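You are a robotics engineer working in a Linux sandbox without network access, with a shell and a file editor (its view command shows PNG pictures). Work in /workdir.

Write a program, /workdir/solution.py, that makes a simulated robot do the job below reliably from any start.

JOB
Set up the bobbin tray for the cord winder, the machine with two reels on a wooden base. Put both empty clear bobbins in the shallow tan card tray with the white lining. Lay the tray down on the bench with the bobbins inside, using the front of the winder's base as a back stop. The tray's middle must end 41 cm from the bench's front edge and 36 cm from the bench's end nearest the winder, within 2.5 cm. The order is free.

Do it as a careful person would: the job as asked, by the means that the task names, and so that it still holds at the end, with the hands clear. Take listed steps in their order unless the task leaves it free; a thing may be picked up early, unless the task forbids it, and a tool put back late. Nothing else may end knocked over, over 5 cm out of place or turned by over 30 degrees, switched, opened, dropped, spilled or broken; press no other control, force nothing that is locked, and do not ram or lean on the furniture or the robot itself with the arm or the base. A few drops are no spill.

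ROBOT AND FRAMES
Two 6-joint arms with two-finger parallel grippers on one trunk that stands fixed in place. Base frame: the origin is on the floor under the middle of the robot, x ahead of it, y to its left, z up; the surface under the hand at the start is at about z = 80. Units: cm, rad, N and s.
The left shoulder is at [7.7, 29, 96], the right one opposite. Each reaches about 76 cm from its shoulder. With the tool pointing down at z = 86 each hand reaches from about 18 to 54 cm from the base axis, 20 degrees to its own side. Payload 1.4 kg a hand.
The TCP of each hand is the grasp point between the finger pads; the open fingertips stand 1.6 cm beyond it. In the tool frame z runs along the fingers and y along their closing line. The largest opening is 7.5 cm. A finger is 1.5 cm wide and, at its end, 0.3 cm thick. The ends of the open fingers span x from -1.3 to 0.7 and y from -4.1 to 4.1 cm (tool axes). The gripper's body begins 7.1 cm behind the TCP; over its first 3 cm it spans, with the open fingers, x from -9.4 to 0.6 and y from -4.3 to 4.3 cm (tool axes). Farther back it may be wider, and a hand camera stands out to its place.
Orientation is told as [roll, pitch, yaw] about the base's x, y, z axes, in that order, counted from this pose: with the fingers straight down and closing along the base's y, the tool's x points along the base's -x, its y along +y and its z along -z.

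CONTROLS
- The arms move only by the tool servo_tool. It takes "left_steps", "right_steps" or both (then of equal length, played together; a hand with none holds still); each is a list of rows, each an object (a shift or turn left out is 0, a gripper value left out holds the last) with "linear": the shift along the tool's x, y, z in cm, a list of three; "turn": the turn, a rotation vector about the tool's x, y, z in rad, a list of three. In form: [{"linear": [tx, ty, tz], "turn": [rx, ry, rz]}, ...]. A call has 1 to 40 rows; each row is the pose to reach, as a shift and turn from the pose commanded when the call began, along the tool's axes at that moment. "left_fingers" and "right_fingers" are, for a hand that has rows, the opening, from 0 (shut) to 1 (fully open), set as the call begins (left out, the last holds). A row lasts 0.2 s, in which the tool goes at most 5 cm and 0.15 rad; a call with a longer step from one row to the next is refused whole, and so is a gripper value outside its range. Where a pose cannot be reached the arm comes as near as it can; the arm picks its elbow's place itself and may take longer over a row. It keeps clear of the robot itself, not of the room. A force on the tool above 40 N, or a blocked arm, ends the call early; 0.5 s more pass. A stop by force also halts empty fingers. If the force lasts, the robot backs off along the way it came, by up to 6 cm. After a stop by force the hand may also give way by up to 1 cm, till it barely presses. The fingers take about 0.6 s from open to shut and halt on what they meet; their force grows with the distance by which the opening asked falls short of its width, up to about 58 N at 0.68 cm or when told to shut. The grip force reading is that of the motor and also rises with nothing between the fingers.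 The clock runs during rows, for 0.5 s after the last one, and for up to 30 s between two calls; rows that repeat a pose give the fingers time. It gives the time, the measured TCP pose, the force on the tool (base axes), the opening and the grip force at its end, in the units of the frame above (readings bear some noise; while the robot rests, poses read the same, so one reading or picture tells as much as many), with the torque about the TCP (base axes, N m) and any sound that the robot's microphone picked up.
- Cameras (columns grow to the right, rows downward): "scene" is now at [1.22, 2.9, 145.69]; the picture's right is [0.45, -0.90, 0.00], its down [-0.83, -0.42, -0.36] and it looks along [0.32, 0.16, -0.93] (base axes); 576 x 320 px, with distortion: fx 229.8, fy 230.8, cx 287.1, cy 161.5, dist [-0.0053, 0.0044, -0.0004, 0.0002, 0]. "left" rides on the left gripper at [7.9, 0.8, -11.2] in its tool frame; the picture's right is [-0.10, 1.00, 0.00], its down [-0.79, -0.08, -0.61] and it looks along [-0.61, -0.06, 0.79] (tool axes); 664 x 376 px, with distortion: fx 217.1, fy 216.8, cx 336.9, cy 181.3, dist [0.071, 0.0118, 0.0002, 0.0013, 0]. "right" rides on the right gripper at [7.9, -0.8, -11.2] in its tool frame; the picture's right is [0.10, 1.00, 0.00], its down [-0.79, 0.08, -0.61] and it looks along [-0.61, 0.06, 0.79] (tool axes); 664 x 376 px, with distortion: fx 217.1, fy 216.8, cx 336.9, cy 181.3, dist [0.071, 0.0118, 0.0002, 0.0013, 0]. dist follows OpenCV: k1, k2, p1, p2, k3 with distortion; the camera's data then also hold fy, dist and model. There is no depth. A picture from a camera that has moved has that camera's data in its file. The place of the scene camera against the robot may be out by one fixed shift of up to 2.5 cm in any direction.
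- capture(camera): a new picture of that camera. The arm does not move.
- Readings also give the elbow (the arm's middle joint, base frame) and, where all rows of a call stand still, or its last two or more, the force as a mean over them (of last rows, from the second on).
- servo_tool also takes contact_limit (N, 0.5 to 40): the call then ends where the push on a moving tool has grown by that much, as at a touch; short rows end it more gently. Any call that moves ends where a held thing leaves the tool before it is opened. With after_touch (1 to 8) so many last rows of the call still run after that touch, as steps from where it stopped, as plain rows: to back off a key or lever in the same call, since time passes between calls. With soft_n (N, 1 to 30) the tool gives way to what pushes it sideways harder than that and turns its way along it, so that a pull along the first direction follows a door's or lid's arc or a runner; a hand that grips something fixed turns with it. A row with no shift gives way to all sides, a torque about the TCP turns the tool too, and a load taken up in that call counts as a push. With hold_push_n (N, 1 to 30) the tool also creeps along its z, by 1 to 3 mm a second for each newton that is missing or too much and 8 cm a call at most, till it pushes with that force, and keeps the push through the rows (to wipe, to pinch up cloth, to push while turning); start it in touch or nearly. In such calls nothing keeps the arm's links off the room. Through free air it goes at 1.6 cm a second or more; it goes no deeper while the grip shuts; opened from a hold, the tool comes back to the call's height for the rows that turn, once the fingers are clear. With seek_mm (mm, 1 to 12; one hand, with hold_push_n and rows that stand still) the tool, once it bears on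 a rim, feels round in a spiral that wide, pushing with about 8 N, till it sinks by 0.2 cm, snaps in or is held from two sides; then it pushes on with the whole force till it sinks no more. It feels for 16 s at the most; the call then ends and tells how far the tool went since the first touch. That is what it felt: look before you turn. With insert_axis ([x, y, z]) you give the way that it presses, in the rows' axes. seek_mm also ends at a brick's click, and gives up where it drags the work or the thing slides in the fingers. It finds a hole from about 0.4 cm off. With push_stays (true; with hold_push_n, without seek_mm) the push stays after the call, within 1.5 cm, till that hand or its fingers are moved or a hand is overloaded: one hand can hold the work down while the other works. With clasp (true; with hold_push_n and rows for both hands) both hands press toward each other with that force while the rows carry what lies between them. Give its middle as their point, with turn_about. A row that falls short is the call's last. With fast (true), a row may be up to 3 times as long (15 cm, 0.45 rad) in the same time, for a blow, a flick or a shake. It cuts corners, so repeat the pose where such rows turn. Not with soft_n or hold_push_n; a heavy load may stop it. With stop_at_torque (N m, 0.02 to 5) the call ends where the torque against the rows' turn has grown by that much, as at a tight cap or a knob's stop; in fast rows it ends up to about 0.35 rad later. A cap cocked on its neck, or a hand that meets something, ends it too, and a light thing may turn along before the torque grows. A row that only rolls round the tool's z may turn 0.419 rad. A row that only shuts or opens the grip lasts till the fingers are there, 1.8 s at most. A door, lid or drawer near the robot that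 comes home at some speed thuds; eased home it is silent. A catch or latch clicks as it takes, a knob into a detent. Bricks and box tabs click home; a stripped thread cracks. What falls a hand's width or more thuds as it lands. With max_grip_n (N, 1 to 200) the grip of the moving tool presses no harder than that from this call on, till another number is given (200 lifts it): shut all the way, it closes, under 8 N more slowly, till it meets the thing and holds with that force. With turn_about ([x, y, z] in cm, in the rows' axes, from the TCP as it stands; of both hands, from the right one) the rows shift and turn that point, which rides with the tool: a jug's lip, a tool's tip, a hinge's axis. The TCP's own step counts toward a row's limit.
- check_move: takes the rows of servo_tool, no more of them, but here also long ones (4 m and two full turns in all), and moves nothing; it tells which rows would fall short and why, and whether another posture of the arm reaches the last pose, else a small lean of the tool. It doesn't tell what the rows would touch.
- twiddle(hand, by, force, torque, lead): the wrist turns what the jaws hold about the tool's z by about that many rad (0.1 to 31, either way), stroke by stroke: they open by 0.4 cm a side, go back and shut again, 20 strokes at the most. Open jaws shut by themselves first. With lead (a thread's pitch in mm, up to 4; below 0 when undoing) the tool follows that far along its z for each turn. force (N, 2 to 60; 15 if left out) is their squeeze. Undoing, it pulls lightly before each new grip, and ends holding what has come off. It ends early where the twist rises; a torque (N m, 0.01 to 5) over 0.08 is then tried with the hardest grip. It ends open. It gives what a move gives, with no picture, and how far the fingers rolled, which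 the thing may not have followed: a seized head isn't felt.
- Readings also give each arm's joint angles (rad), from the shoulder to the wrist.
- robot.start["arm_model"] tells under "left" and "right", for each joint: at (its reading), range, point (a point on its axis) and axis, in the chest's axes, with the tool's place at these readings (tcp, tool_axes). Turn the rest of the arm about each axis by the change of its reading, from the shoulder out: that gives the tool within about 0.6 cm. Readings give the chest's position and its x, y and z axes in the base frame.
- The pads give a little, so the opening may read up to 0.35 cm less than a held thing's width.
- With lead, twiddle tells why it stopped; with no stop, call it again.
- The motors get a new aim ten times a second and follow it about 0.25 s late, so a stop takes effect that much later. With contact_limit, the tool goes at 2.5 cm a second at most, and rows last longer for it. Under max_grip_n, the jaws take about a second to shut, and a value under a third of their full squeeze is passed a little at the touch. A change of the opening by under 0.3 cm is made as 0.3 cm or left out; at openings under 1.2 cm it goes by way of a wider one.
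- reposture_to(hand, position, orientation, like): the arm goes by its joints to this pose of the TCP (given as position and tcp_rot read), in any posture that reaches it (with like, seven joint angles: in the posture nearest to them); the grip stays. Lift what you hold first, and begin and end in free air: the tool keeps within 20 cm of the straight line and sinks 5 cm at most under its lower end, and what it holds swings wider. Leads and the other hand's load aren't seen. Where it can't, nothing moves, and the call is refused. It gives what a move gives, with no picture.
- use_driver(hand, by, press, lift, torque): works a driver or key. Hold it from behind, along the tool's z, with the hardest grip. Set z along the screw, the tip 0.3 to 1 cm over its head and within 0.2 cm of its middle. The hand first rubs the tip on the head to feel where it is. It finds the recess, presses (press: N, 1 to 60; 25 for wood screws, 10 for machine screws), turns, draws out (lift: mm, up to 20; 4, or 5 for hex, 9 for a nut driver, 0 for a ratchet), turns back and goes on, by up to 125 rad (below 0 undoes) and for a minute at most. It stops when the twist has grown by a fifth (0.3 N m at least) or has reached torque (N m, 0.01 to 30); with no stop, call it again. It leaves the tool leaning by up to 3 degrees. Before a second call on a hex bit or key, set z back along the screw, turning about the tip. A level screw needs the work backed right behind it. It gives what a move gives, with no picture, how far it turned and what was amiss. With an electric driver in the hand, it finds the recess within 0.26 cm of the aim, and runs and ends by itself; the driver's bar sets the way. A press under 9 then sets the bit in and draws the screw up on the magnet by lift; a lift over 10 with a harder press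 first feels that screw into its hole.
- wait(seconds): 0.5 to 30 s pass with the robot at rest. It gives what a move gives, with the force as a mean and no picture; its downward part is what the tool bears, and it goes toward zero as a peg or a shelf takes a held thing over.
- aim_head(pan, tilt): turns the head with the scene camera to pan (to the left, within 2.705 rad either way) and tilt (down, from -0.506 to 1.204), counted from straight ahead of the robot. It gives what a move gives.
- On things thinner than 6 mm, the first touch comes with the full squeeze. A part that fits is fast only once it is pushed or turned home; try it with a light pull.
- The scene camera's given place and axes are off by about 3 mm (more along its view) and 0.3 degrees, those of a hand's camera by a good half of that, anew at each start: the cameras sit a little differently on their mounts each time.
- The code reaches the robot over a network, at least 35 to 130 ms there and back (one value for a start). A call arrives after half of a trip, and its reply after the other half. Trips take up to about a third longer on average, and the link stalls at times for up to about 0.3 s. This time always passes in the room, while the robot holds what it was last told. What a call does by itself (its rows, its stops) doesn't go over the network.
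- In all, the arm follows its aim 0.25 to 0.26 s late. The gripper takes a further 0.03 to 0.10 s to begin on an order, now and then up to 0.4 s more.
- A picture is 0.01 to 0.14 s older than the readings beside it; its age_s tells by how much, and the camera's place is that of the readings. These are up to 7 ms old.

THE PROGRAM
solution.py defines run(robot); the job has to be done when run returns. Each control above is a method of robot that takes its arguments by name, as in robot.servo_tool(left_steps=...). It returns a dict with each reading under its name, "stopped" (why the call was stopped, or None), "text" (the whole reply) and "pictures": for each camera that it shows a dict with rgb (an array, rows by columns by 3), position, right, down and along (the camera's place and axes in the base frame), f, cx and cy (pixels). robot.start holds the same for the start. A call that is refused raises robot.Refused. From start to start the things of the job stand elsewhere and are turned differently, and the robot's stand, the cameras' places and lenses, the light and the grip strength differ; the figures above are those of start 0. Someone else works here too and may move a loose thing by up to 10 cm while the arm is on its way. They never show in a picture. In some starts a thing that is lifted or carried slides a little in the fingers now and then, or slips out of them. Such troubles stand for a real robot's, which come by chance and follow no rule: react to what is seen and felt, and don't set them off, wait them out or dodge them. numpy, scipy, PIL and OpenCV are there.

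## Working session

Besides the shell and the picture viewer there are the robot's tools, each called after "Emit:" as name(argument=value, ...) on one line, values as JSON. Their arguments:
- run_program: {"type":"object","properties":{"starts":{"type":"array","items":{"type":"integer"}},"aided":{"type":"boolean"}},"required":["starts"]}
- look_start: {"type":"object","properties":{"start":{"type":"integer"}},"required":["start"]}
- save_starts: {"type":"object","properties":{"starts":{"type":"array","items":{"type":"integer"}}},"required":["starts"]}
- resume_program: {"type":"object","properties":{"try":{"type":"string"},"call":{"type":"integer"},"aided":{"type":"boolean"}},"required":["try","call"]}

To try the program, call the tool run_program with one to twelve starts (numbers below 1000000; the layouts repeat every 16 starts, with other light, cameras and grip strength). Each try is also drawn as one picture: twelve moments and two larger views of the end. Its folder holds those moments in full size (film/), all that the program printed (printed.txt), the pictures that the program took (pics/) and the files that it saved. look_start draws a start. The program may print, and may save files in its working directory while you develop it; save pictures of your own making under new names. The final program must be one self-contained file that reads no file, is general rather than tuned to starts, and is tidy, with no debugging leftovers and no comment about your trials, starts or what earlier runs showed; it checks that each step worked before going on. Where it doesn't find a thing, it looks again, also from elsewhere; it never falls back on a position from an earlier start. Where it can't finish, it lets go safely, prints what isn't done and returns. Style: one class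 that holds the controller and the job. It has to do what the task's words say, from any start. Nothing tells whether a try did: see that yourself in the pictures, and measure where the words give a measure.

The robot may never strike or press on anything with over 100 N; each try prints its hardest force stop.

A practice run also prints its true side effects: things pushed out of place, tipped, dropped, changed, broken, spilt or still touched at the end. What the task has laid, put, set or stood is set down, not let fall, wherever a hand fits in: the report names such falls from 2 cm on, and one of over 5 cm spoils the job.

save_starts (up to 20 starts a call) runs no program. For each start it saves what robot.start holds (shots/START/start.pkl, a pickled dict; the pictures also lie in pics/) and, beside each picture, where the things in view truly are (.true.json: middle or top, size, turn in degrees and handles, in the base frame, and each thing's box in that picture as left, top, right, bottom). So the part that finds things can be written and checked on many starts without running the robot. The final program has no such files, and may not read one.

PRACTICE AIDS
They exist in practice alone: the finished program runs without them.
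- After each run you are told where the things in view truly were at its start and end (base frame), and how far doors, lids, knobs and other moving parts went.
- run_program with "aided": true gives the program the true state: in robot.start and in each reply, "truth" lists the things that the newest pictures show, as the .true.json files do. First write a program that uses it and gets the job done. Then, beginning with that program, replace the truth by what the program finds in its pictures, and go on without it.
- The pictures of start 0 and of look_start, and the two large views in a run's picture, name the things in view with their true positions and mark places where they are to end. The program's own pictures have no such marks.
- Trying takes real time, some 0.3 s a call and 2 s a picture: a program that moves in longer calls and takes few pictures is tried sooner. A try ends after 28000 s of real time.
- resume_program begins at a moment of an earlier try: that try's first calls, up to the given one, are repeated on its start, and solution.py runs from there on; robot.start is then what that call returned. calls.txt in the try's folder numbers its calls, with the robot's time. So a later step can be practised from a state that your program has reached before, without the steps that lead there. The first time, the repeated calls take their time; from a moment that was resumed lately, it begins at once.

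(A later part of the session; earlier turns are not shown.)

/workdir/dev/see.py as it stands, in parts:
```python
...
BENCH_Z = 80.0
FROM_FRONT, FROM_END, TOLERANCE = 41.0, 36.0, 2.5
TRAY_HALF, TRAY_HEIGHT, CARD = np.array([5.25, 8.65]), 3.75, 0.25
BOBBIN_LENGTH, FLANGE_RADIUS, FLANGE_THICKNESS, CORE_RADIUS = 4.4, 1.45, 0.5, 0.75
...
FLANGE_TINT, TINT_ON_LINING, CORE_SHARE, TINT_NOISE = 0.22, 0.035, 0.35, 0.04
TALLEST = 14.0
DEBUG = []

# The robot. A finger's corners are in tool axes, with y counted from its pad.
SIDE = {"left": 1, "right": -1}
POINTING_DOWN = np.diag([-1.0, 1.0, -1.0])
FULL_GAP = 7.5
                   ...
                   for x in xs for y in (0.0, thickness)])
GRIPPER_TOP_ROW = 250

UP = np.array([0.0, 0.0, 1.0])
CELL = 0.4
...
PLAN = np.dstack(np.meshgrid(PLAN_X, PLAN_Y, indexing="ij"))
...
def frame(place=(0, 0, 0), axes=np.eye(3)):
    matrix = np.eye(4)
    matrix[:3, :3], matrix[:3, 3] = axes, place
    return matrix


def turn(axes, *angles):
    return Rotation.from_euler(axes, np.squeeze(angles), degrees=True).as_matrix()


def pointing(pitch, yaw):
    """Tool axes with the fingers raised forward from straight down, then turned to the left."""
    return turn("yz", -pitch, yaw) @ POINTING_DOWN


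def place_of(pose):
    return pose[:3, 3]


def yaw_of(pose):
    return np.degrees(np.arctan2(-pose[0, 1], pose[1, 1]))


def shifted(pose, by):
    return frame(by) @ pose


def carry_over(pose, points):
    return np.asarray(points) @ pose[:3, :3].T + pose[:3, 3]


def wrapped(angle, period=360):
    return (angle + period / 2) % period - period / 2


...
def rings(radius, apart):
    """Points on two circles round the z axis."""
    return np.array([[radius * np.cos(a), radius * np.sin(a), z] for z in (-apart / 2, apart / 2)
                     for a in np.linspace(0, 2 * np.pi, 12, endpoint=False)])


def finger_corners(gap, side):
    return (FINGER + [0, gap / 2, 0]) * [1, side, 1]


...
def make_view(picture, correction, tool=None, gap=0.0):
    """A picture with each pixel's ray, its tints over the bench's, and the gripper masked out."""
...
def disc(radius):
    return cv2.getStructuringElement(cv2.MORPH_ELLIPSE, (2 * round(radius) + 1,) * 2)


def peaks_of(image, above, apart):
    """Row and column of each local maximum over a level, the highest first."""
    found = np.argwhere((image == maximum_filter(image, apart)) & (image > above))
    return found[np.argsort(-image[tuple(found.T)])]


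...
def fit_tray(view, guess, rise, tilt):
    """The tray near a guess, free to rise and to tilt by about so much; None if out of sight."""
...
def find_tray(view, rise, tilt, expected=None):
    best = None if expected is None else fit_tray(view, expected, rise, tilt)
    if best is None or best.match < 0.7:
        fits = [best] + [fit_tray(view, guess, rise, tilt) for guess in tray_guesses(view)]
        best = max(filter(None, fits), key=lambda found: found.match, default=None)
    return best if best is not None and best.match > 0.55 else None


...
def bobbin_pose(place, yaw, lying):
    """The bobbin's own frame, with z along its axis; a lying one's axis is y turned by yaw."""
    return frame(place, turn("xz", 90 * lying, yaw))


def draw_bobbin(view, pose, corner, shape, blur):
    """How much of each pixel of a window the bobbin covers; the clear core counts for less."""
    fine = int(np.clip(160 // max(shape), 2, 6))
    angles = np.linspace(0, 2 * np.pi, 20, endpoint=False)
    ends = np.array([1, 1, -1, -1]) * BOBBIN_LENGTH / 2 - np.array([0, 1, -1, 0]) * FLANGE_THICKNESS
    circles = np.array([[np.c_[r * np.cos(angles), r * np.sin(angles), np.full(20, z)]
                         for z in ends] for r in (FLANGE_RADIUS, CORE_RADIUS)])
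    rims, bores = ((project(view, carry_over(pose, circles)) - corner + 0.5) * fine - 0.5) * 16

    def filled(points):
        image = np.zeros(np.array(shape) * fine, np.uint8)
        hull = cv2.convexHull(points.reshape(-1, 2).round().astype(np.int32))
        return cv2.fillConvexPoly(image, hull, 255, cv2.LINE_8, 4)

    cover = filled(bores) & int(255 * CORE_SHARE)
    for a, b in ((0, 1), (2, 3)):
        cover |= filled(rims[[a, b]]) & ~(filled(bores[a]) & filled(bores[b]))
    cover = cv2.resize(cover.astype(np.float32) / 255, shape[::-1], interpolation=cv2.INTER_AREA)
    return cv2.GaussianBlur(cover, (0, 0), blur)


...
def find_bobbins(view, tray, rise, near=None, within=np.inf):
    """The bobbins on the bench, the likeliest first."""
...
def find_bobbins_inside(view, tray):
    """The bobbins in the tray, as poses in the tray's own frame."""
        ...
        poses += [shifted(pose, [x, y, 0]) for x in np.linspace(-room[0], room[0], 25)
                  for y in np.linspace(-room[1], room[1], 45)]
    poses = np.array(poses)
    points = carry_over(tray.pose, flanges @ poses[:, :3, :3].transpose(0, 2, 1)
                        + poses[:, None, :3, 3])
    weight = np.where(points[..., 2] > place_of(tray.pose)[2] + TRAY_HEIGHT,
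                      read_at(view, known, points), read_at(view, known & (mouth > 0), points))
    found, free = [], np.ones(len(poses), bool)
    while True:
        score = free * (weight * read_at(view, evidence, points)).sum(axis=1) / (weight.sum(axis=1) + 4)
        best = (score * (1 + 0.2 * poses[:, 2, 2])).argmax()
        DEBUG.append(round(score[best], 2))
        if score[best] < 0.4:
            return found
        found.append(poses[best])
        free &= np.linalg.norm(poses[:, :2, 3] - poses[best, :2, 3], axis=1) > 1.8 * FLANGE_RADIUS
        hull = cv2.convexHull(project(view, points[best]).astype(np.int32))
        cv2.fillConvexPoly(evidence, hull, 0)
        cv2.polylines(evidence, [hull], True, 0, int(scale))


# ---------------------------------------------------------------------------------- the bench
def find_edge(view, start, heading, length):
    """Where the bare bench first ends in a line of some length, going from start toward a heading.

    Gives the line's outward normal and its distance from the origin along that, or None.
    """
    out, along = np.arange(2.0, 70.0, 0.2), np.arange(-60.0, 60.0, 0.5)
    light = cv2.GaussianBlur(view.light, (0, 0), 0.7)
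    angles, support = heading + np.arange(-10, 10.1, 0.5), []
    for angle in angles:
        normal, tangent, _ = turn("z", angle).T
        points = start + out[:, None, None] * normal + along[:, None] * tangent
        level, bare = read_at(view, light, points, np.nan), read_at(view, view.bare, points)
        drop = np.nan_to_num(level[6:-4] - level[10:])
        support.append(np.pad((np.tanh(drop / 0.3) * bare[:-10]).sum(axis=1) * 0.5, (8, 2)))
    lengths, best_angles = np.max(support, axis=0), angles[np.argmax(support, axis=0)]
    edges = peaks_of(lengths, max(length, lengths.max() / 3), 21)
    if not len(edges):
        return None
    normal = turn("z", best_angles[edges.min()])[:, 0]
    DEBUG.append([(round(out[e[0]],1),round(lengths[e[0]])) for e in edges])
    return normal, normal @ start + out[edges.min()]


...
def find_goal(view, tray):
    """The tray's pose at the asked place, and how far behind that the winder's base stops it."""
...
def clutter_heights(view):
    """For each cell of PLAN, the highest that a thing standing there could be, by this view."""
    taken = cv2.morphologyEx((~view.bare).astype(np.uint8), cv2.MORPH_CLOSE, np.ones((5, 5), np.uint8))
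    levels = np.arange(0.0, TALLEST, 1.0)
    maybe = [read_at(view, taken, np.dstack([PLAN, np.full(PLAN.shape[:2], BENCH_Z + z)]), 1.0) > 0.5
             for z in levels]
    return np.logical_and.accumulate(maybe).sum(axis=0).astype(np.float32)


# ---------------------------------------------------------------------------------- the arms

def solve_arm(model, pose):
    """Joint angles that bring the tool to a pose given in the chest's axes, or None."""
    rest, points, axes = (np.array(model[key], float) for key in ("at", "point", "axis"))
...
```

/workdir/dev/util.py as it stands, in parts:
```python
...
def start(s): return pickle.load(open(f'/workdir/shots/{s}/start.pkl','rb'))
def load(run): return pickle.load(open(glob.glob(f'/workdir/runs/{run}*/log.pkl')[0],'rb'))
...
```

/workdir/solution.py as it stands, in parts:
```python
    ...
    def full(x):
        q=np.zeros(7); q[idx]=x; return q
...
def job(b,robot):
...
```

```bash
cd /workdir/dev; python - <<'E'
s=open('see.py').read()
s=s.replace("TALLEST = 14.0\nDEBUG = []\n","")
s=s.replace("GRIPPER_TOP_ROW = 250\n",'''BODY = np.array(list(product((-9.4, -4.0, 1.0), (-4.6, 0.0, 4.6), (-7.0, -12.0))))
HAND_CAMERA = np.array(list(product((5.5, 10.0), (-2.8, 2.8), (-9.0, -13.0))))
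GRIPPER_TOP_ROW = 250
SHOULDER, PARKED = np.array([7.7, 29.0]), np.array([27.0, 38.0, 102.0])
TRAVEL_Z, TALLEST = 97.0, 14.0

# Where to look from: the head's pan and tilt (rad), then a left hand's x, y and yaw.
HEAD_AIMS = ((0.0, 1.0), (0.45, 1.0), (-0.45, 1.0))
HAND_AIMS = ((32, 20, 0), (46, 20, 0), (50, 8, -60), (32, 0, -20), (48, -4, -40))

BOBBIN_GRIP_N, TRAY_GRIP_N, TRAY_OPENING = 15, 30, 2.6
ROUNDS = 14
''')
s=s.replace("if score[best] < 0.4:","if score[best] < 0.45:")
s=s.replace("""    while True:
        score = free""","""    while len(found) < 2:
        score = free""").replace("""            return found
        found.append(poses[best])""","""            break
        found.append(poses[best])""").replace("""        cv2.polylines(evidence, [hull], True, 0, int(scale))
""","""        cv2.polylines(evidence, [hull], True, 0, int(scale))
    return found
""")
s=s.replace("    return np.logical_and.accumulate(maybe).sum(axis=0).astype(np.float32)\n","    return cv2.dilate(np.logical_and.accumulate(maybe).sum(axis=0).astype(np.float32), disc(1))\n")
s=s.replace('''

# ---------------------------------------------------------------------------------- the arms
''','''

def height_at(heights, points):
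    cells = (points[..., :2] - PLAN[0, 0]) / CELL
    return map_coordinates(heights, [cells[..., 0], cells[..., 1]], order=1)


def within_of(place, radius):
    return np.linalg.norm(PLAN - place[:2], axis=2) < radius


# ---------------------------------------------------------------------------------- the arms

def gripper_points(gap):
    tips, roots = np.split(finger_corners(gap, 1), 2)
    finger = np.linspace(tips, roots, 7).reshape(-1, 3)
    return np.vstack([finger, finger * [1, -1, 1], BODY, HAND_CAMERA])


def crowding(heights, pose, points):
    """How deep the tool's points would lie in what may stand on the bench."""
    points = carry_over(pose, points)
    return 0.2 * np.maximum(height_at(heights, points) - (points[:, 2] - BENCH_Z), 0).sum()

''')
open('see.py','w').write(s.replace("        DEBUG.append(round(score[best], 2))\n","").replace("    DEBUG.append([(round(out[e[0]],1),round(lengths[e[0]])) for e in edges])\n",""))
E
cat > job.py <<'E'


# ---------------------------------------------------------------------------------- the job

class Setback(Exception):
    """A step that did not work; the job goes on from a new look at the bench."""


class BobbinTrayJob:
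    def __init__(self, robot):
        self.robot, self.readings = robot, robot.start
        self.arms = robot.start["arm_model"]
        self.chest = frame(robot.start["chest position"], np.array(robot.start["chest axes"]).T)
        self.offset = {hand: np.eye(4) for hand in SIDE}  # shift of the TCP, and turn about it
        self.scene_offset = np.eye(4)
        self.calibrated = set()
        self.working = None  # the hand that has looked into the tray since the last survey
        self.goal = self.stop = self.tray = self.heights = None
        self.inside, self.loose, self.tried = [], [], []
        self.look_alikes = None  # what else was like a bobbin when the tray was seen full

    # ------------------------------------------------------------------------------ moving

    def pose_as_read(self, hand):
        axes = Rotation.from_euler("xyz", self.readings[f"{hand}_tcp_rot"]).as_matrix()
        return frame(self.readings[f"{hand}_position"], axes @ POINTING_DOWN)

    def pose(self, hand):
        return offset_by(self.pose_as_read(hand), self.offset[hand])

    def to_readings(self, hand, pose):
        return offset_by(pose, frame(-place_of(self.offset[hand]), self.offset[hand][:3, :3].T))

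    def gap(self, hand):
        return self.readings[f"{hand}_finger_gap"]

    def reaches(self, hand, pose):
        angles = solve_arm(self.arms[hand], np.linalg.inv(self.chest) @ self.to_readings(hand, pose))
        if angles is None:
            return False
        low, high = np.array(self.arms[hand]["range"]).T
        room = np.minimum(angles - low, high - angles)
        return room[3] > 0.6 and room[high > low].min() > 0.05

    def servo(self, **arguments):
        try:
            self.readings = self.robot.servo_tool(**arguments)
        except self.robot.Refused as refusal:
            raise Setback(f"a move was refused: {refusal}") from refusal
        if self.readings["stopped"]:
            raise Setback(f"a move was stopped: {self.readings['stopped']}")

    def glide(self, hand, target, speed):
        """One smooth move by the step from the measured pose to the target."""
        step = np.linalg.inv(self.pose_as_read(hand)) @ self.to_readings(hand, target)
        rotation = Rotation.from_matrix(step[:3, :3]).as_rotvec()
        rows = max(np.linalg.norm(place_of(step)) / speed, np.linalg.norm(rotation) / 0.09)
        shares = np.linspace(0, 1, min(int(rows) + 3, 41))[1:]
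        self.servo(**{f"{hand}_steps": [
            {"linear": (share * place_of(step)).tolist(), "turn": (share * rotation).tolist()}
            for share in shares ** 2 * (3 - 2 * shares)]})

    def move(self, hand, target, within=1.5, speed=3.0, give=0.6):
        """Goes to a pose and takes up the soft joints' lag; it may end a further give short."""
        for _ in range(4):
            self.glide(hand, target, speed)
            miss, angle = difference(self.pose(hand), target)
            if miss < within and angle < 4 * within or miss > 3:
                break
        if miss > within + give:
            raise Setback(f"the {hand} hand stayed {miss:.1f} cm short of a pose")

    def set_fingers(self, hand, gap, force=200):
        self.servo(**{f"{hand}_steps": [{}] * 4, f"{hand}_fingers": min(gap / FULL_GAP, 1.0)},
                   max_grip_n=force)

    def check_hold(self, hand, least, most):
        if not least < self.gap(hand) < most:
            raise Setback(f"the {hand} hand doesn't hold what it should (gap {self.gap(hand)} cm)")

    def set_down(self, hand, pose):
        """Goes level to above a pose, then down till the bench takes the load."""
        self.move(hand, at_height(pose, place_of(self.pose(hand))[2]), within=1.0, speed=1.5)
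        self.move(hand, pose, within=0.35, speed=1.0, give=1.2)

    def park(self):
        """Takes both hands up, then aside, out of the scene camera's way."""
        self.working = None
        for hand, side in SIDE.items():
            parked = frame(PARKED * [1, side, 1], pointing(20, 15 * side))
            if difference(self.pose(hand), parked)[0] < 5:
                continue
            if place_of(self.pose(hand))[2] < BENCH_Z + 8:
                self.move(hand, at_height(self.pose(hand), BENCH_Z + 9), speed=1.5)
            x, _, z = place_of(self.pose(hand))
            if z < TRAVEL_Z - 2:
                self.move(hand, shifted(self.pose(hand), [0.3 * (30 - x), 0, TRAVEL_Z - z]))
            self.move(hand, parked, within=3.0)
            self.set_fingers(hand, FULL_GAP)

    # ------------------------------------------------------------------------------ looking

    def look(self, camera):
        picture = self.robot.capture(camera=camera)["pictures"][camera]
        if camera == "scene":
            return make_view(picture, self.scene_offset)
        tool = self.pose(camera)
        return make_view(picture, tool @ np.linalg.inv(self.pose_as_read(camera)), tool,
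                         self.gap(camera))

    def look_around(self):
        """Views of the bench from the head, then from each hand, for as long as they are asked."""
        self.park()
        for pan, tilt in HEAD_AIMS:
            self.readings = self.robot.aim_head(pan=pan, tilt=tilt)
            yield "scene", self.look("scene")
        for hand, side in SIDE.items():
            for x, y, yaw in HAND_AIMS:
                pose = frame([x, y * side, TRAVEL_Z + 3], pointing(20, yaw * side))
                if self.reaches(hand, pose):
                    self.move(hand, pose)
                    yield hand, self.look(hand)
            self.park()

    def survey(self):
        """Finds the tray, the goal if it isn't known yet, the clutter and the loose bobbins."""
        for camera, view in self.look_around():
            settled = camera == "scene" and self.goal is not None
            tray = find_tray(view, 0.02 if settled else 1.5, 0.1 if camera == "scene" else 6,
                             self.tray and self.tray.pose)
            if tray is None:
                continue
            level = frame([*place_of(tray.pose)[:2], BENCH_Z], turn("z", yaw_of(tray.pose)))
            levelling = level @ np.linalg.inv(tray.pose) if camera != "scene" else frame(
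                place_of(level) - place_of(tray.pose))
            view.camera, view.rays = levelling @ view.camera, view.rays @ levelling[:3, :3].T
            tray.pose = level
            if self.goal is None and not self.take_goal(view, level, camera, levelling):
                continue
            self.tray, self.heights = tray, clutter_heights(view)
            self.loose = find_bobbins(view, tray, 0.05)
            return
        raise Setback("the tray, the winder or the bench's edges were not found")

    def take_goal(self, view, tray, camera, levelling):
        found = find_goal(view, tray)
        if found is None:
            return False
        self.goal, to_stop = found
        self.stop = self.goal @ frame([np.clip(to_stop, 0.5 - TOLERANCE, TOLERANCE - 0.5), 0, 0])
        if camera == "scene":
            self.scene_offset = levelling
        return True

    def calibrate(self, hand):
        """Sets the hand's offset so that its camera sees the tray where the survey did."""
        view = self.look(hand)
        seen = find_tray(view, 1.5, 6, self.tray.pose)
        if seen is None:
            raise Setback("the tray is not where it was")
        read, true = self.pose_as_read(hand), self.tray.pose @ np.linalg.inv(seen.pose) @ self.pose(hand)
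        offset = frame(place_of(true) - place_of(read), true[:3, :3] @ read[:3, :3].T)
        known = hand in self.calibrated
        shift, angle = difference(offset, self.offset[hand] if known else np.eye(4))
        if shift > (2.0 if known else 5.0) or angle > (5 if known else 12):
            self.calibrated.discard(hand)
            raise Setback("the tray has been moved")
        self.offset[hand] = offset
        self.calibrated.add(hand)
        return view, seen

    def work_with(self, hand):
        """Brings a hand over the tray, to calibrate it and to see what lies inside."""
        if hand == self.working:
            return
        self.park()
        middle, heights = place_of(self.tray.pose) + [0, 0, TRAY_HEIGHT / 2], self.obstacles()
        poses = [backed_off(frame(middle, pointing(pitch, yaw)), TRAVEL_Z)
                 for pitch in (15, 25, 35, 45) for yaw in range(-45, 46, 15)]
        views = []
        for pose in poses:
            costs = (pitch_of(pose) + abs(yaw_of(pose) - yaw_of(self.tray.pose)) / 2) / 20
            views.append((costs + crowding(heights, pose, gripper_points(FULL_GAP)), pose))
        _, pose = self.cheapest(hand, views)
        if pose is None:
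            raise Setback(f"the {hand} hand can't look into the tray")
        self.move(hand, pose)
        self.inside = find_bobbins_inside(*self.calibrate(hand))
        self.working = hand

    def spot_bobbin(self, hand, near, within):
        """The loose bobbin that the hand's camera sees near a place, and that view."""
        view = self.look(hand)
        tray = fit_tray(view, self.tray.pose, 0.5, 1.5)
        if tray is None or tray.match < 0.55:
            tray = self.tray
        for bobbin in find_bobbins(view, tray, 0.3, near, within + 1.5):
            if bobbin.match > 0.75 and np.linalg.norm(bobbin.place - near) < within:
                return bobbin, view
        raise Setback("no bobbin is where one was expected")

    def promise(self, bobbin):
        """A bobbin's match, less for each try that was made at its place."""
        return bobbin.match - 0.12 * sum(np.linalg.norm(bobbin.place - p) < 2 for p in self.tried)

    def likeliest(self, bobbins, least):
        return max((b for b in bobbins if self.promise(b) > least), key=self.promise, default=None)

    def search_bobbin(self):
        for camera, view in self.look_around():
            tray = find_tray(view, 0.5, 0.1 if camera == "scene" else 3, self.tray.pose)
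            bobbin = self.likeliest(find_bobbins(view, tray or self.tray, 0.3), 0.8)
            if bobbin:
                return bobbin
        return self.likeliest(self.loose, 0.55)

    # ------------------------------------------------------------------------------ planning

    def obstacles(self, apart_from=None, walls=True):
        """Heights over PLAN that the gripper should keep above, with a margin round each thing."""
        heights = self.heights.copy()
        ground = np.dstack([PLAN, np.full(heights.shape, BENCH_Z)])
        beyond = (np.abs(carry_over(np.linalg.inv(self.tray.pose), ground)[..., :2])
                  - TRAY_HALF).max(axis=2)
        heights[beyond < 1.2] = 0
        if apart_from is not None:
            heights[within_of(apart_from.place, 3.4)] = 0
        heights[np.abs(beyond) < CELL] = TRAY_HEIGHT * walls
        for bobbin in self.inside:
            for end in carry_over(self.tray.pose @ bobbin, [[0, 0, -1.0], [0, 0, 1.0]]):
                heights[within_of(end, FLANGE_RADIUS)] = 2 * place_of(bobbin)[2] - CARD
        heights[carry_over(np.linalg.inv(self.stop), ground)[..., 0] > TRAY_HALF[0] - 0.5] = 40
        return cv2.dilate(heights, disc(0.8 / CELL))

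    def cheapest(self, hand, options, rise=0.0):
        """The first of (cost, pose) by cost that the hand reaches, also so much higher."""
        for cost, pose in sorted(options, key=lambda option: option[0]):
            if self.reaches(hand, pose) and self.reaches(hand, shifted(pose, rise * UP)):
                return cost, pose
        return np.inf, None

    def plan_pick(self, hand, bobbin, pitch):
        heights = self.obstacles(apart_from=bobbin)
        place = bobbin.place + (0.75 if bobbin.lying else 1.0) * UP
        natural = np.degrees(np.arctan2(*(place[:2] - SHOULDER * [1, SIDE[hand]])[::-1]))
        yaws = ([wrapped(bobbin.yaw + angle, 180) for angle in (0, 90)] if bobbin.lying
                else range(-90, 91, 10))
        options = []
        for yaw in yaws:
            pose = frame(place, pointing(pitch, yaw))
            width = width_of(bobbin, pose)
            across = bobbin.lying and width < BOBBIN_LENGTH - 0.5
            options.append((abs(yaw - 0.7 * natural) / 60 + across
                            + crowding(heights, pose, gripper_points(width + 2.4)), pose))
        return self.cheapest(hand, options, rise=6)

    def plan_put(self, hand, bobbin, grasp):
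        """Where in the tray to put a bobbin that is held as by the grasp."""
        heights = self.obstacles()
        held = carry_over(np.linalg.inv(grasp) @ bobbin_pose(bobbin.place, bobbin.yaw, bobbin.lying),
                          rings(FLANGE_RADIUS, BOBBIN_LENGTH))
        points = np.vstack([held, gripper_points(width_of(bobbin, grasp) + 1.3)])
        side = np.sign(carry_over(np.linalg.inv(self.tray.pose), bobbin.place)[1])
        options = []
        for x, y, yaw in product((0, -1.5, 1.5), np.arange(-4.5, 4.6, 0.75), range(-60, 61, 20)):
            place = [*carry_over(self.tray.pose, [x, y, 0])[:2], place_of(grasp)[2] + CARD]
            pose = frame(place, pointing(pitch_of(grasp), yaw))
            options.append(((abs(x) + abs(abs(y) - 3)) / 3 + 0.2 * (y * side < 0)
                            + abs(yaw - yaw_of(self.tray.pose)) / 60
                            + crowding(heights, pose, points), pose))
        return self.cheapest(hand, options, rise=6)

    def plan_bobbin(self, bobbin, hands):
        """The hand and the grasp that bring a bobbin into the tray most freely."""
        for pitch in (15, 30, 45):
            plans = []
            for hand in hands:
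                cost, grasp = self.plan_pick(hand, bobbin, pitch)
                if grasp is not None:
                    stretch = np.linalg.norm(bobbin.place[:2] - SHOULDER * [1, SIDE[hand]]) / 20
                    plans.append((cost + stretch + self.plan_put(hand, bobbin, grasp)[0], hand, grasp))
            cost, hand, grasp = min(plans, key=lambda plan: plan[0], default=(np.inf, None, None))
            if cost < np.inf:
                return hand, grasp
        raise Setback("a bobbin is out of reach")

    def plan_tray(self):
        """The hand, and its pose in the tray's frame, that carry the tray by an end wall."""
        heights, plans = self.obstacles(walls=False), []
        for hand, end, x, pitch in product(SIDE, (1, -1), (-2, 0.5, -3), (35, 40, 45, 50)):
            hold = frame([x, end * (TRAY_HALF[1] - CARD / 2), 2.6], pointing(pitch, 0))
            cost = crowding(heights, self.tray.pose @ hold, gripper_points(TRAY_OPENING))
            cost += abs(pitch - 40) / 10 + abs(x + 2) / 2 + (end != SIDE[hand])
            plans.append((cost + 0.3 * (hand != self.working), hand, hold))
        for _, hand, hold in sorted(plans, key=lambda plan: plan[0]):
            if all(self.reaches(hand, shifted(tray @ hold, rise * UP))
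                   for tray in (self.stop @ frame([1, 0, 0]), self.tray.pose) for rise in (0, 3)):
                return hand, hold
        raise Setback("no hand reaches both the tray and its place")

    # ------------------------------------------------------------------------------ the steps

    def bring_bobbin(self, bobbin):
        self.tried.append(bobbin.place)
        hand, _ = self.plan_bobbin(bobbin, SIDE)
        self.work_with(hand)
        bobbin, grasp = self.pick_bobbin(hand, bobbin)
        try:
            self.carry_bobbin(hand, bobbin, grasp)
        except Setback:
            if self.gap(hand) > 1.0:
                self.set_down(hand, grasp)
            raise
        finally:
            self.set_fingers(hand, max(self.gap(hand) + 1.3, 3.0), BOBBIN_GRIP_N)

    def pick_bobbin(self, hand, bobbin):
        """Closes in on a bobbin with a look at each stage, and grips it."""
        _, grasp = self.plan_bobbin(bobbin, [hand])
        self.move(hand, backed_off(grasp, TRAVEL_Z))
        bobbin, view = self.spot_bobbin(hand, bobbin.place, 4.0)
        self.heights = np.minimum(self.heights, clutter_heights(view))
        _, grasp = self.plan_bobbin(bobbin, [hand])
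        self.set_fingers(hand, width_of(bobbin, grasp) + 2.4)
        self.move(hand, shifted(grasp, 5 * UP), within=0.5)
        for tolerance in (1.5, 1.0):
            seen, _ = self.spot_bobbin(hand, bobbin.place, tolerance)
            if seen.lying != bobbin.lying:
                raise Setback("a bobbin has toppled")
            grasp, bobbin = shifted(grasp, seen.place - bobbin.place), seen
            if difference(self.pose(hand), grasp)[0] > 0.35:
                self.move(hand, grasp, within=0.3, speed=1.0)
        self.set_fingers(hand, 0, BOBBIN_GRIP_N)
        return bobbin, self.pose(hand)

    def carry_bobbin(self, hand, bobbin, grasp):
        """Takes a gripped bobbin low over the tray's wall and down to its floor."""
        self.check_hold(hand, 1.0, 5.0)
        for _ in range(3):
            _, put = self.plan_put(hand, bobbin, grasp)
            if put is None:
                break
            way = np.linspace(place_of(self.pose(hand)), place_of(put), 40)
            heights = cv2.dilate(self.obstacles(apart_from=bobbin), disc(1.0 / CELL))
            z = place_of(grasp)[2] + max(height_at(heights, way).max(), TRAY_HEIGHT) + 1.0
            self.move(hand, at_height(self.pose(hand), z), within=0.4, speed=1.5)
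            self.move(hand, at_height(put, z), within=0.8, speed=2.0)
            self.check_hold(hand, 1.0, 5.0)
            seen = find_tray(self.look(hand), 0.5, 2, self.tray.pose)
            if seen is None:
                break
            shift, angle = difference(seen.pose, self.tray.pose)
            if shift < 1.5 and angle < 8:
                self.set_down(hand, shifted(put, place_of(seen.pose) - place_of(self.tray.pose)
                                            - 0.2 * UP))
                return
            self.tray.pose = frame([*place_of(seen.pose)[:2], BENCH_Z], turn("z", yaw_of(seen.pose)))
        raise Setback("the tray is not where the bobbin can be put in")

    def bring_tray(self):
        hand, hold = self.plan_tray()
        if hand != self.working:
            self.work_with(hand)
        grasp = self.tray.pose @ hold
        self.set_fingers(hand, TRAY_OPENING)
        self.move(hand, shifted(grasp, [-2, 0, 5.5]), within=0.5)
        self.calibrate(hand)
        self.move(hand, shifted(grasp, 3.5 * UP), within=0.3, speed=1.0)
        self.move(hand, grasp, within=0.22, speed=1.0)
        self.set_fingers(hand, 0, TRAY_GRIP_N)
        grasp = self.pose(hand)
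        try:
            self.carry_tray(hand, np.linalg.inv(self.tray.pose) @ grasp)
        except Setback:
            if self.gap(hand) > 0.1:
                self.set_down(hand, at_height(self.pose(hand), place_of(grasp)[2]))
            raise
        finally:
            self.set_fingers(hand, TRAY_OPENING, TRAY_GRIP_N)

    def carry_tray(self, hand, hold):
        """Lays the gripped tray down short of the winder and slides it back to the base."""
        self.check_hold(hand, 0.1, 0.7)
        short = self.stop @ frame([-2.0, 0, -0.2]) @ hold
        self.move(hand, shifted(self.pose(hand), 3 * UP), within=0.8, speed=1.0)
        self.move(hand, shifted(short, 3 * UP), within=1.0, speed=1.2)
        self.check_hold(hand, 0.1, 0.7)
        self.set_down(hand, short)
        against = self.stop @ frame([0.5, 0, 0]) @ hold
        self.glide(hand, at_height(against, place_of(self.pose(hand))[2]), speed=0.5)

    def tray_is_home(self):
        x, y, _ = place_of(np.linalg.inv(self.stop) @ self.tray.pose)
        return abs(x) < 0.9 and abs(y) < 1.2 and difference(self.tray.pose, self.stop)[1] < 5

    def fill_step(self):
        """Brings one more bobbin if the tray lacks one and one is found; tells whether it did."""
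        bobbin = self.likeliest(self.loose, 0.8)
        if bobbin is None or len(self.inside) == 2:
            self.work_with(self.plan_tray()[0])
            if len(self.inside) == 2:
                return False
            bobbin = bobbin or self.search_bobbin()
            if bobbin is None:
                return False
        self.bring_bobbin(bobbin)
        return True

    def run(self):
        for _ in range(ROUNDS):
            try:
                self.survey()
                if self.fill_step():
                    continue
                if self.tray_is_home():
                    break
                self.bring_tray()
            except Setback as setback:
                print(f"Setback: {setback}.")
        self.finish()

    def finish(self):
        try:
            self.survey()
        except Setback as setback:
            print(f"Not checked: {setback}.")
        if len(self.inside) < 2:
            print(f"Not done: {len(self.inside)} of the 2 bobbins seen in the tray.")
        if self.tray is None or not self.tray_is_home():
            print("Not done: the tray is not at its place against the winder's base.")
        elif len(self.inside) == 2:
            miss = difference(self.tray.pose, self.goal)[0]
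            print(f"Done: both bobbins are in the tray, {miss:.1f} cm from the asked place.")


def run(robot):
    BobbinTrayJob(robot).run()
E
python - <<'E'
s=open('/workdir/dev/see.py').read()
s=s.replace('''def shifted(pose, by):''','''def pitch_of(pose):
    return np.degrees(np.arccos(np.clip(-pose[2, 2], -1, 1)))


def difference(a, b):
    """The distance and the angle between two poses."""
    return (np.linalg.norm(place_of(a) - place_of(b)),
            np.degrees(Rotation.from_matrix(a[:3, :3] @ b[:3, :3].T).magnitude()))


def offset_by(pose, offset):
    """A pose shifted by the offset, and turned by it about its own origin."""
    return frame(place_of(pose) + place_of(offset), offset[:3, :3] @ pose[:3, :3])


def at_height(pose, z):
    return shifted(pose, (z - pose[2, 3]) * UP)


def backed_off(pose, z):
    """A tool pose drawn back along the fingers to the height z."""
    return pose @ frame([0, 0, (z - pose[2, 3]) / pose[2, 2]])


def shifted(pose, by):''')
s=s.replace('''def draw_bobbin(''','''def width_of(bobbin, grasp):
    """How wide a bobbin is along the closing line of a grasp."""
    along = abs(bobbin_pose(bobbin.place, bobbin.yaw, bobbin.lying)[:3, 2] @ grasp[:3, 1])
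    return BOBBIN_LENGTH if along > 0.7 else 2 * FLANGE_RADIUS


def draw_bobbin(''')
open('/workdir/dev/see.py','w').write(s)
E
cat > hook.py <<'E'


# ===== development hook =====
import pickle as _pk, sys as _sys, time as _time, traceback as _tb
np.set_printoptions(precision=2, suppress=True, linewidth=200)
class Traced(BobbinTrayJob):
    def __init__(s, robot):
        super().__init__(robot); s.log=[]; s.f=open('trace.txt','w'); s.truth=[]
    def say(s,*a): print(f"{s.readings['time_s']:6.1f}",*a,file=s.f,flush=True)
    def who(s,n=2):
        f=_sys._getframe(n); out=[]
        while f and len(out)<2:
            if f.f_code.co_name not in('move','glide','servo','look','wrap'): out.append(f.f_code.co_name)
            f=f.f_back
        return '<'.join(out)
    def things(s):
        return ' '.join(f"{t['name'].split()[-1][:6]}{np.array(t['centre'])}y{t['yaw']}t{t['tilt']}" for t in s.truth if 'centre' in t and ('bobbin' in t['name'] or 'tray' in t['name']))
    def glide(s,hand,target,speed):
        try: super().glide(hand,target,speed)
        finally:
            p=s.pose(hand); s.say(' ',s.who(),hand,place_of(target),f"p{pitch_of(target):.0f} y{yaw_of(target):.0f}",'err',place_of(p)-place_of(target),f"{difference(p,target)[1]:.1f}",'F',s.readings[hand+'_contact_force'],'gap',s.gap(hand),'OUT' if 'out of reach' in s.readings['text'] else '',s.readings['stopped'] or '')
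    def set_fingers(s,hand,gap,force=200):
        super().set_fingers(hand,gap,force); s.say('  fingers',hand,round(gap,1),'->',s.gap(hand),s.readings[hand+'_finger_force'])
    def look(s,camera):
        cap=s.robot.capture; got={}
        class R:
            def capture(_,camera): got.update(cap(camera=camera)); return got
        r=s.robot; s.robot=R()
        try: v=super().look(camera)
        finally: s.robot=r
        s.truth=got.get('truth',[]); s.log.append((camera+':'+s.who(),{**s.readings,**got,'offset':s.offset.get(camera,s.scene_offset),'tray':s.tray and s.tray.pose}))
        s.say('look',len(s.log)-1,camera,s.who(),s.things()); return v
    def survey(s):
        super().survey(); s.say('SURVEY tray',place_of(s.tray.pose),f"{yaw_of(s.tray.pose):.1f} m{s.tray.match:.2f}",'stop',place_of(s.stop),'goal',place_of(s.goal),bobs(s.loose))
    def calibrate(s,hand):
        r=super().calibrate(hand); s.say('CAL',hand,place_of(s.offset[hand]),np.degrees(Rotation.from_matrix(s.offset[hand][:3,:3]).as_rotvec()),f"m{r[1].match:.2f}"); return r
    def work_with(s,hand):
        super().work_with(hand); s.say('INSIDE',*[place_of(b) for b in s.inside])
    def spot_bobbin(s,*a):
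        r=super().spot_bobbin(*a); s.say('SPOT',bobs([r[0]])); return r
def bobs(B): return ' '.join(f"{b.place}{'L%.0f'%b.yaw if b.lying else 'S'} m{b.match:.2f}" for b in B[:4])
def run(robot):
    j=Traced(robot); old=Setback.__init__
    def init(self,m): j.say('SETBACK',m); Exception.__init__(self,m)
    Setback.__init__=init
    try:
        globals().get('scenario',lambda j:None)(j)
        j.run()
    finally: _pk.dump(j.log,open('log.pkl','wb')); j.f.close(); Setback.__init__=old
E
cat > build.sh <<'E'
cd /workdir/dev; cat see.py job.py "$@" > ../solution.py; python -m py_compile ../solution.py; rm -rf ../__pycache__; python -m pyflakes ../solution.py 2>/dev/null
E
sh build.sh hook.py; wc ../solution.py
```

```text
 1041  5558 50527 ../solution.py
```

Emit:
run_program(starts=[2], aided=true)

```text
start 2: the program ran to its end; ended at 195 s after 105 calls; force stops 0; side effects: none; picture: runs/005_start2/film.png
truly, at the start (base frame, cm): empty bobbin middle [50.6, -16.3, 82.2], turned 1.0 degrees; kraft sample tray top [42.3, -4.2, 80.2], turned -90.0 degrees; empty bobbin middle [49.1, 20.6, 82.2], turned 74.0 degrees; kraft sample tray middle [42.3, -4.2, 81.9], turned -90.0 degrees; packing bench middle [73.8, -60.0, 40.0], turned -90.0 degrees; order card middle [40.0, -50.0, 80.0], turned -90.0 degrees; calculator middle [38.0, 30.0, 81.0], turned -96.0 degrees; rubber stamp middle [50.0, 33.0, 83.9], turned -82.0 degrees; marker pen middle [42.0, -70.0, 80.9], turned -90.0 degrees; wrapped lilac spool middle [57.7, -40.9, 81.4], turned 174.0 degrees; wrapped coral spool middle [58.8, -36.4, 81.4], turned 72.0 degrees; wrapped dusky rose spool middle [59.9, -54.2, 81.5], turned -17.0 degrees; bead jar lid middle [64.0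, 33.0, 88.9], turned -80.0 degrees; bead jar middle [64.0, 33.0, 84.6], turned -80.0 degrees; clear pack of orange cord middle [63.7, -43.6, 81.5], turned -90.0 degrees; wrapped plum spool middle [64.6, -55.4, 81.5], turned -111.0 degrees
truly, at the end (base frame, cm): empty bobbin middle [69.8, 0.6, 82.5], turned -8.0 degrees; kraft sample tray top [69.8, 3.7, 80.2], turned -89.0 degrees; empty bobbin middle [69.0, 6.4, 82.5], turned 89.0 degrees; kraft sample tray middle [69.8, 3.7, 81.9], turned -89.0 degrees; packing bench middle [73.8, -60.0, 40.0], turned -90.0 degrees; calculator middle [38.0, 30.0, 81.0], turned -96.0 degrees; order card middle [40.0, -50.0, 80.0], turned -90.0 degrees; rubber stamp middle [50.0, 33.0, 83.9], turned -82.0 degrees; wrapped lilac spool middle [57.7, -40.9, 81.4], turned 174.0 degrees; wrapped coral spool middle [58.8, -36.4, 81.4], turned 72.0 degrees; bead jar lid middle [64.0, 33.0, 88.9], turned -80.0 degrees; wrapped ivory spool middle [60.4, -25.7, 81.4], turned 46.0 degrees; marker pen middle [42.0, -70.0, 80.9], turned -90.0 degrees; bead jar middle [64.0, 33.0, 84.6], turned -80.0 degrees; wrapped dusky rose spool middle [59.9, -54.2, 81.5], turned -17.0 degrees; blossom twin pack middle [63.5, -31.1, 81.4], turned -52.0 degrees
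truly, parts that move: counter reset button slides from 0 (shut) to 2 (open) mm: -0 at the start, -0 to -0 on the way, -0 at the end; supply reel crank turns from 0 (shut) to 360 (open) degrees: 0 at the start, 0 to 0 on the way, 0 at the end; winder crank turns from 0 (shut) to 360 (open) degrees: 0 at the start, 0 to 0 on the way, 0 at the end
Setback: no bobbin is where one was expected.
Setback: the left hand stayed 3.2 cm short of a pose.
Done: both bobbins are in the tray, 1.0 cm from the asked place.
```

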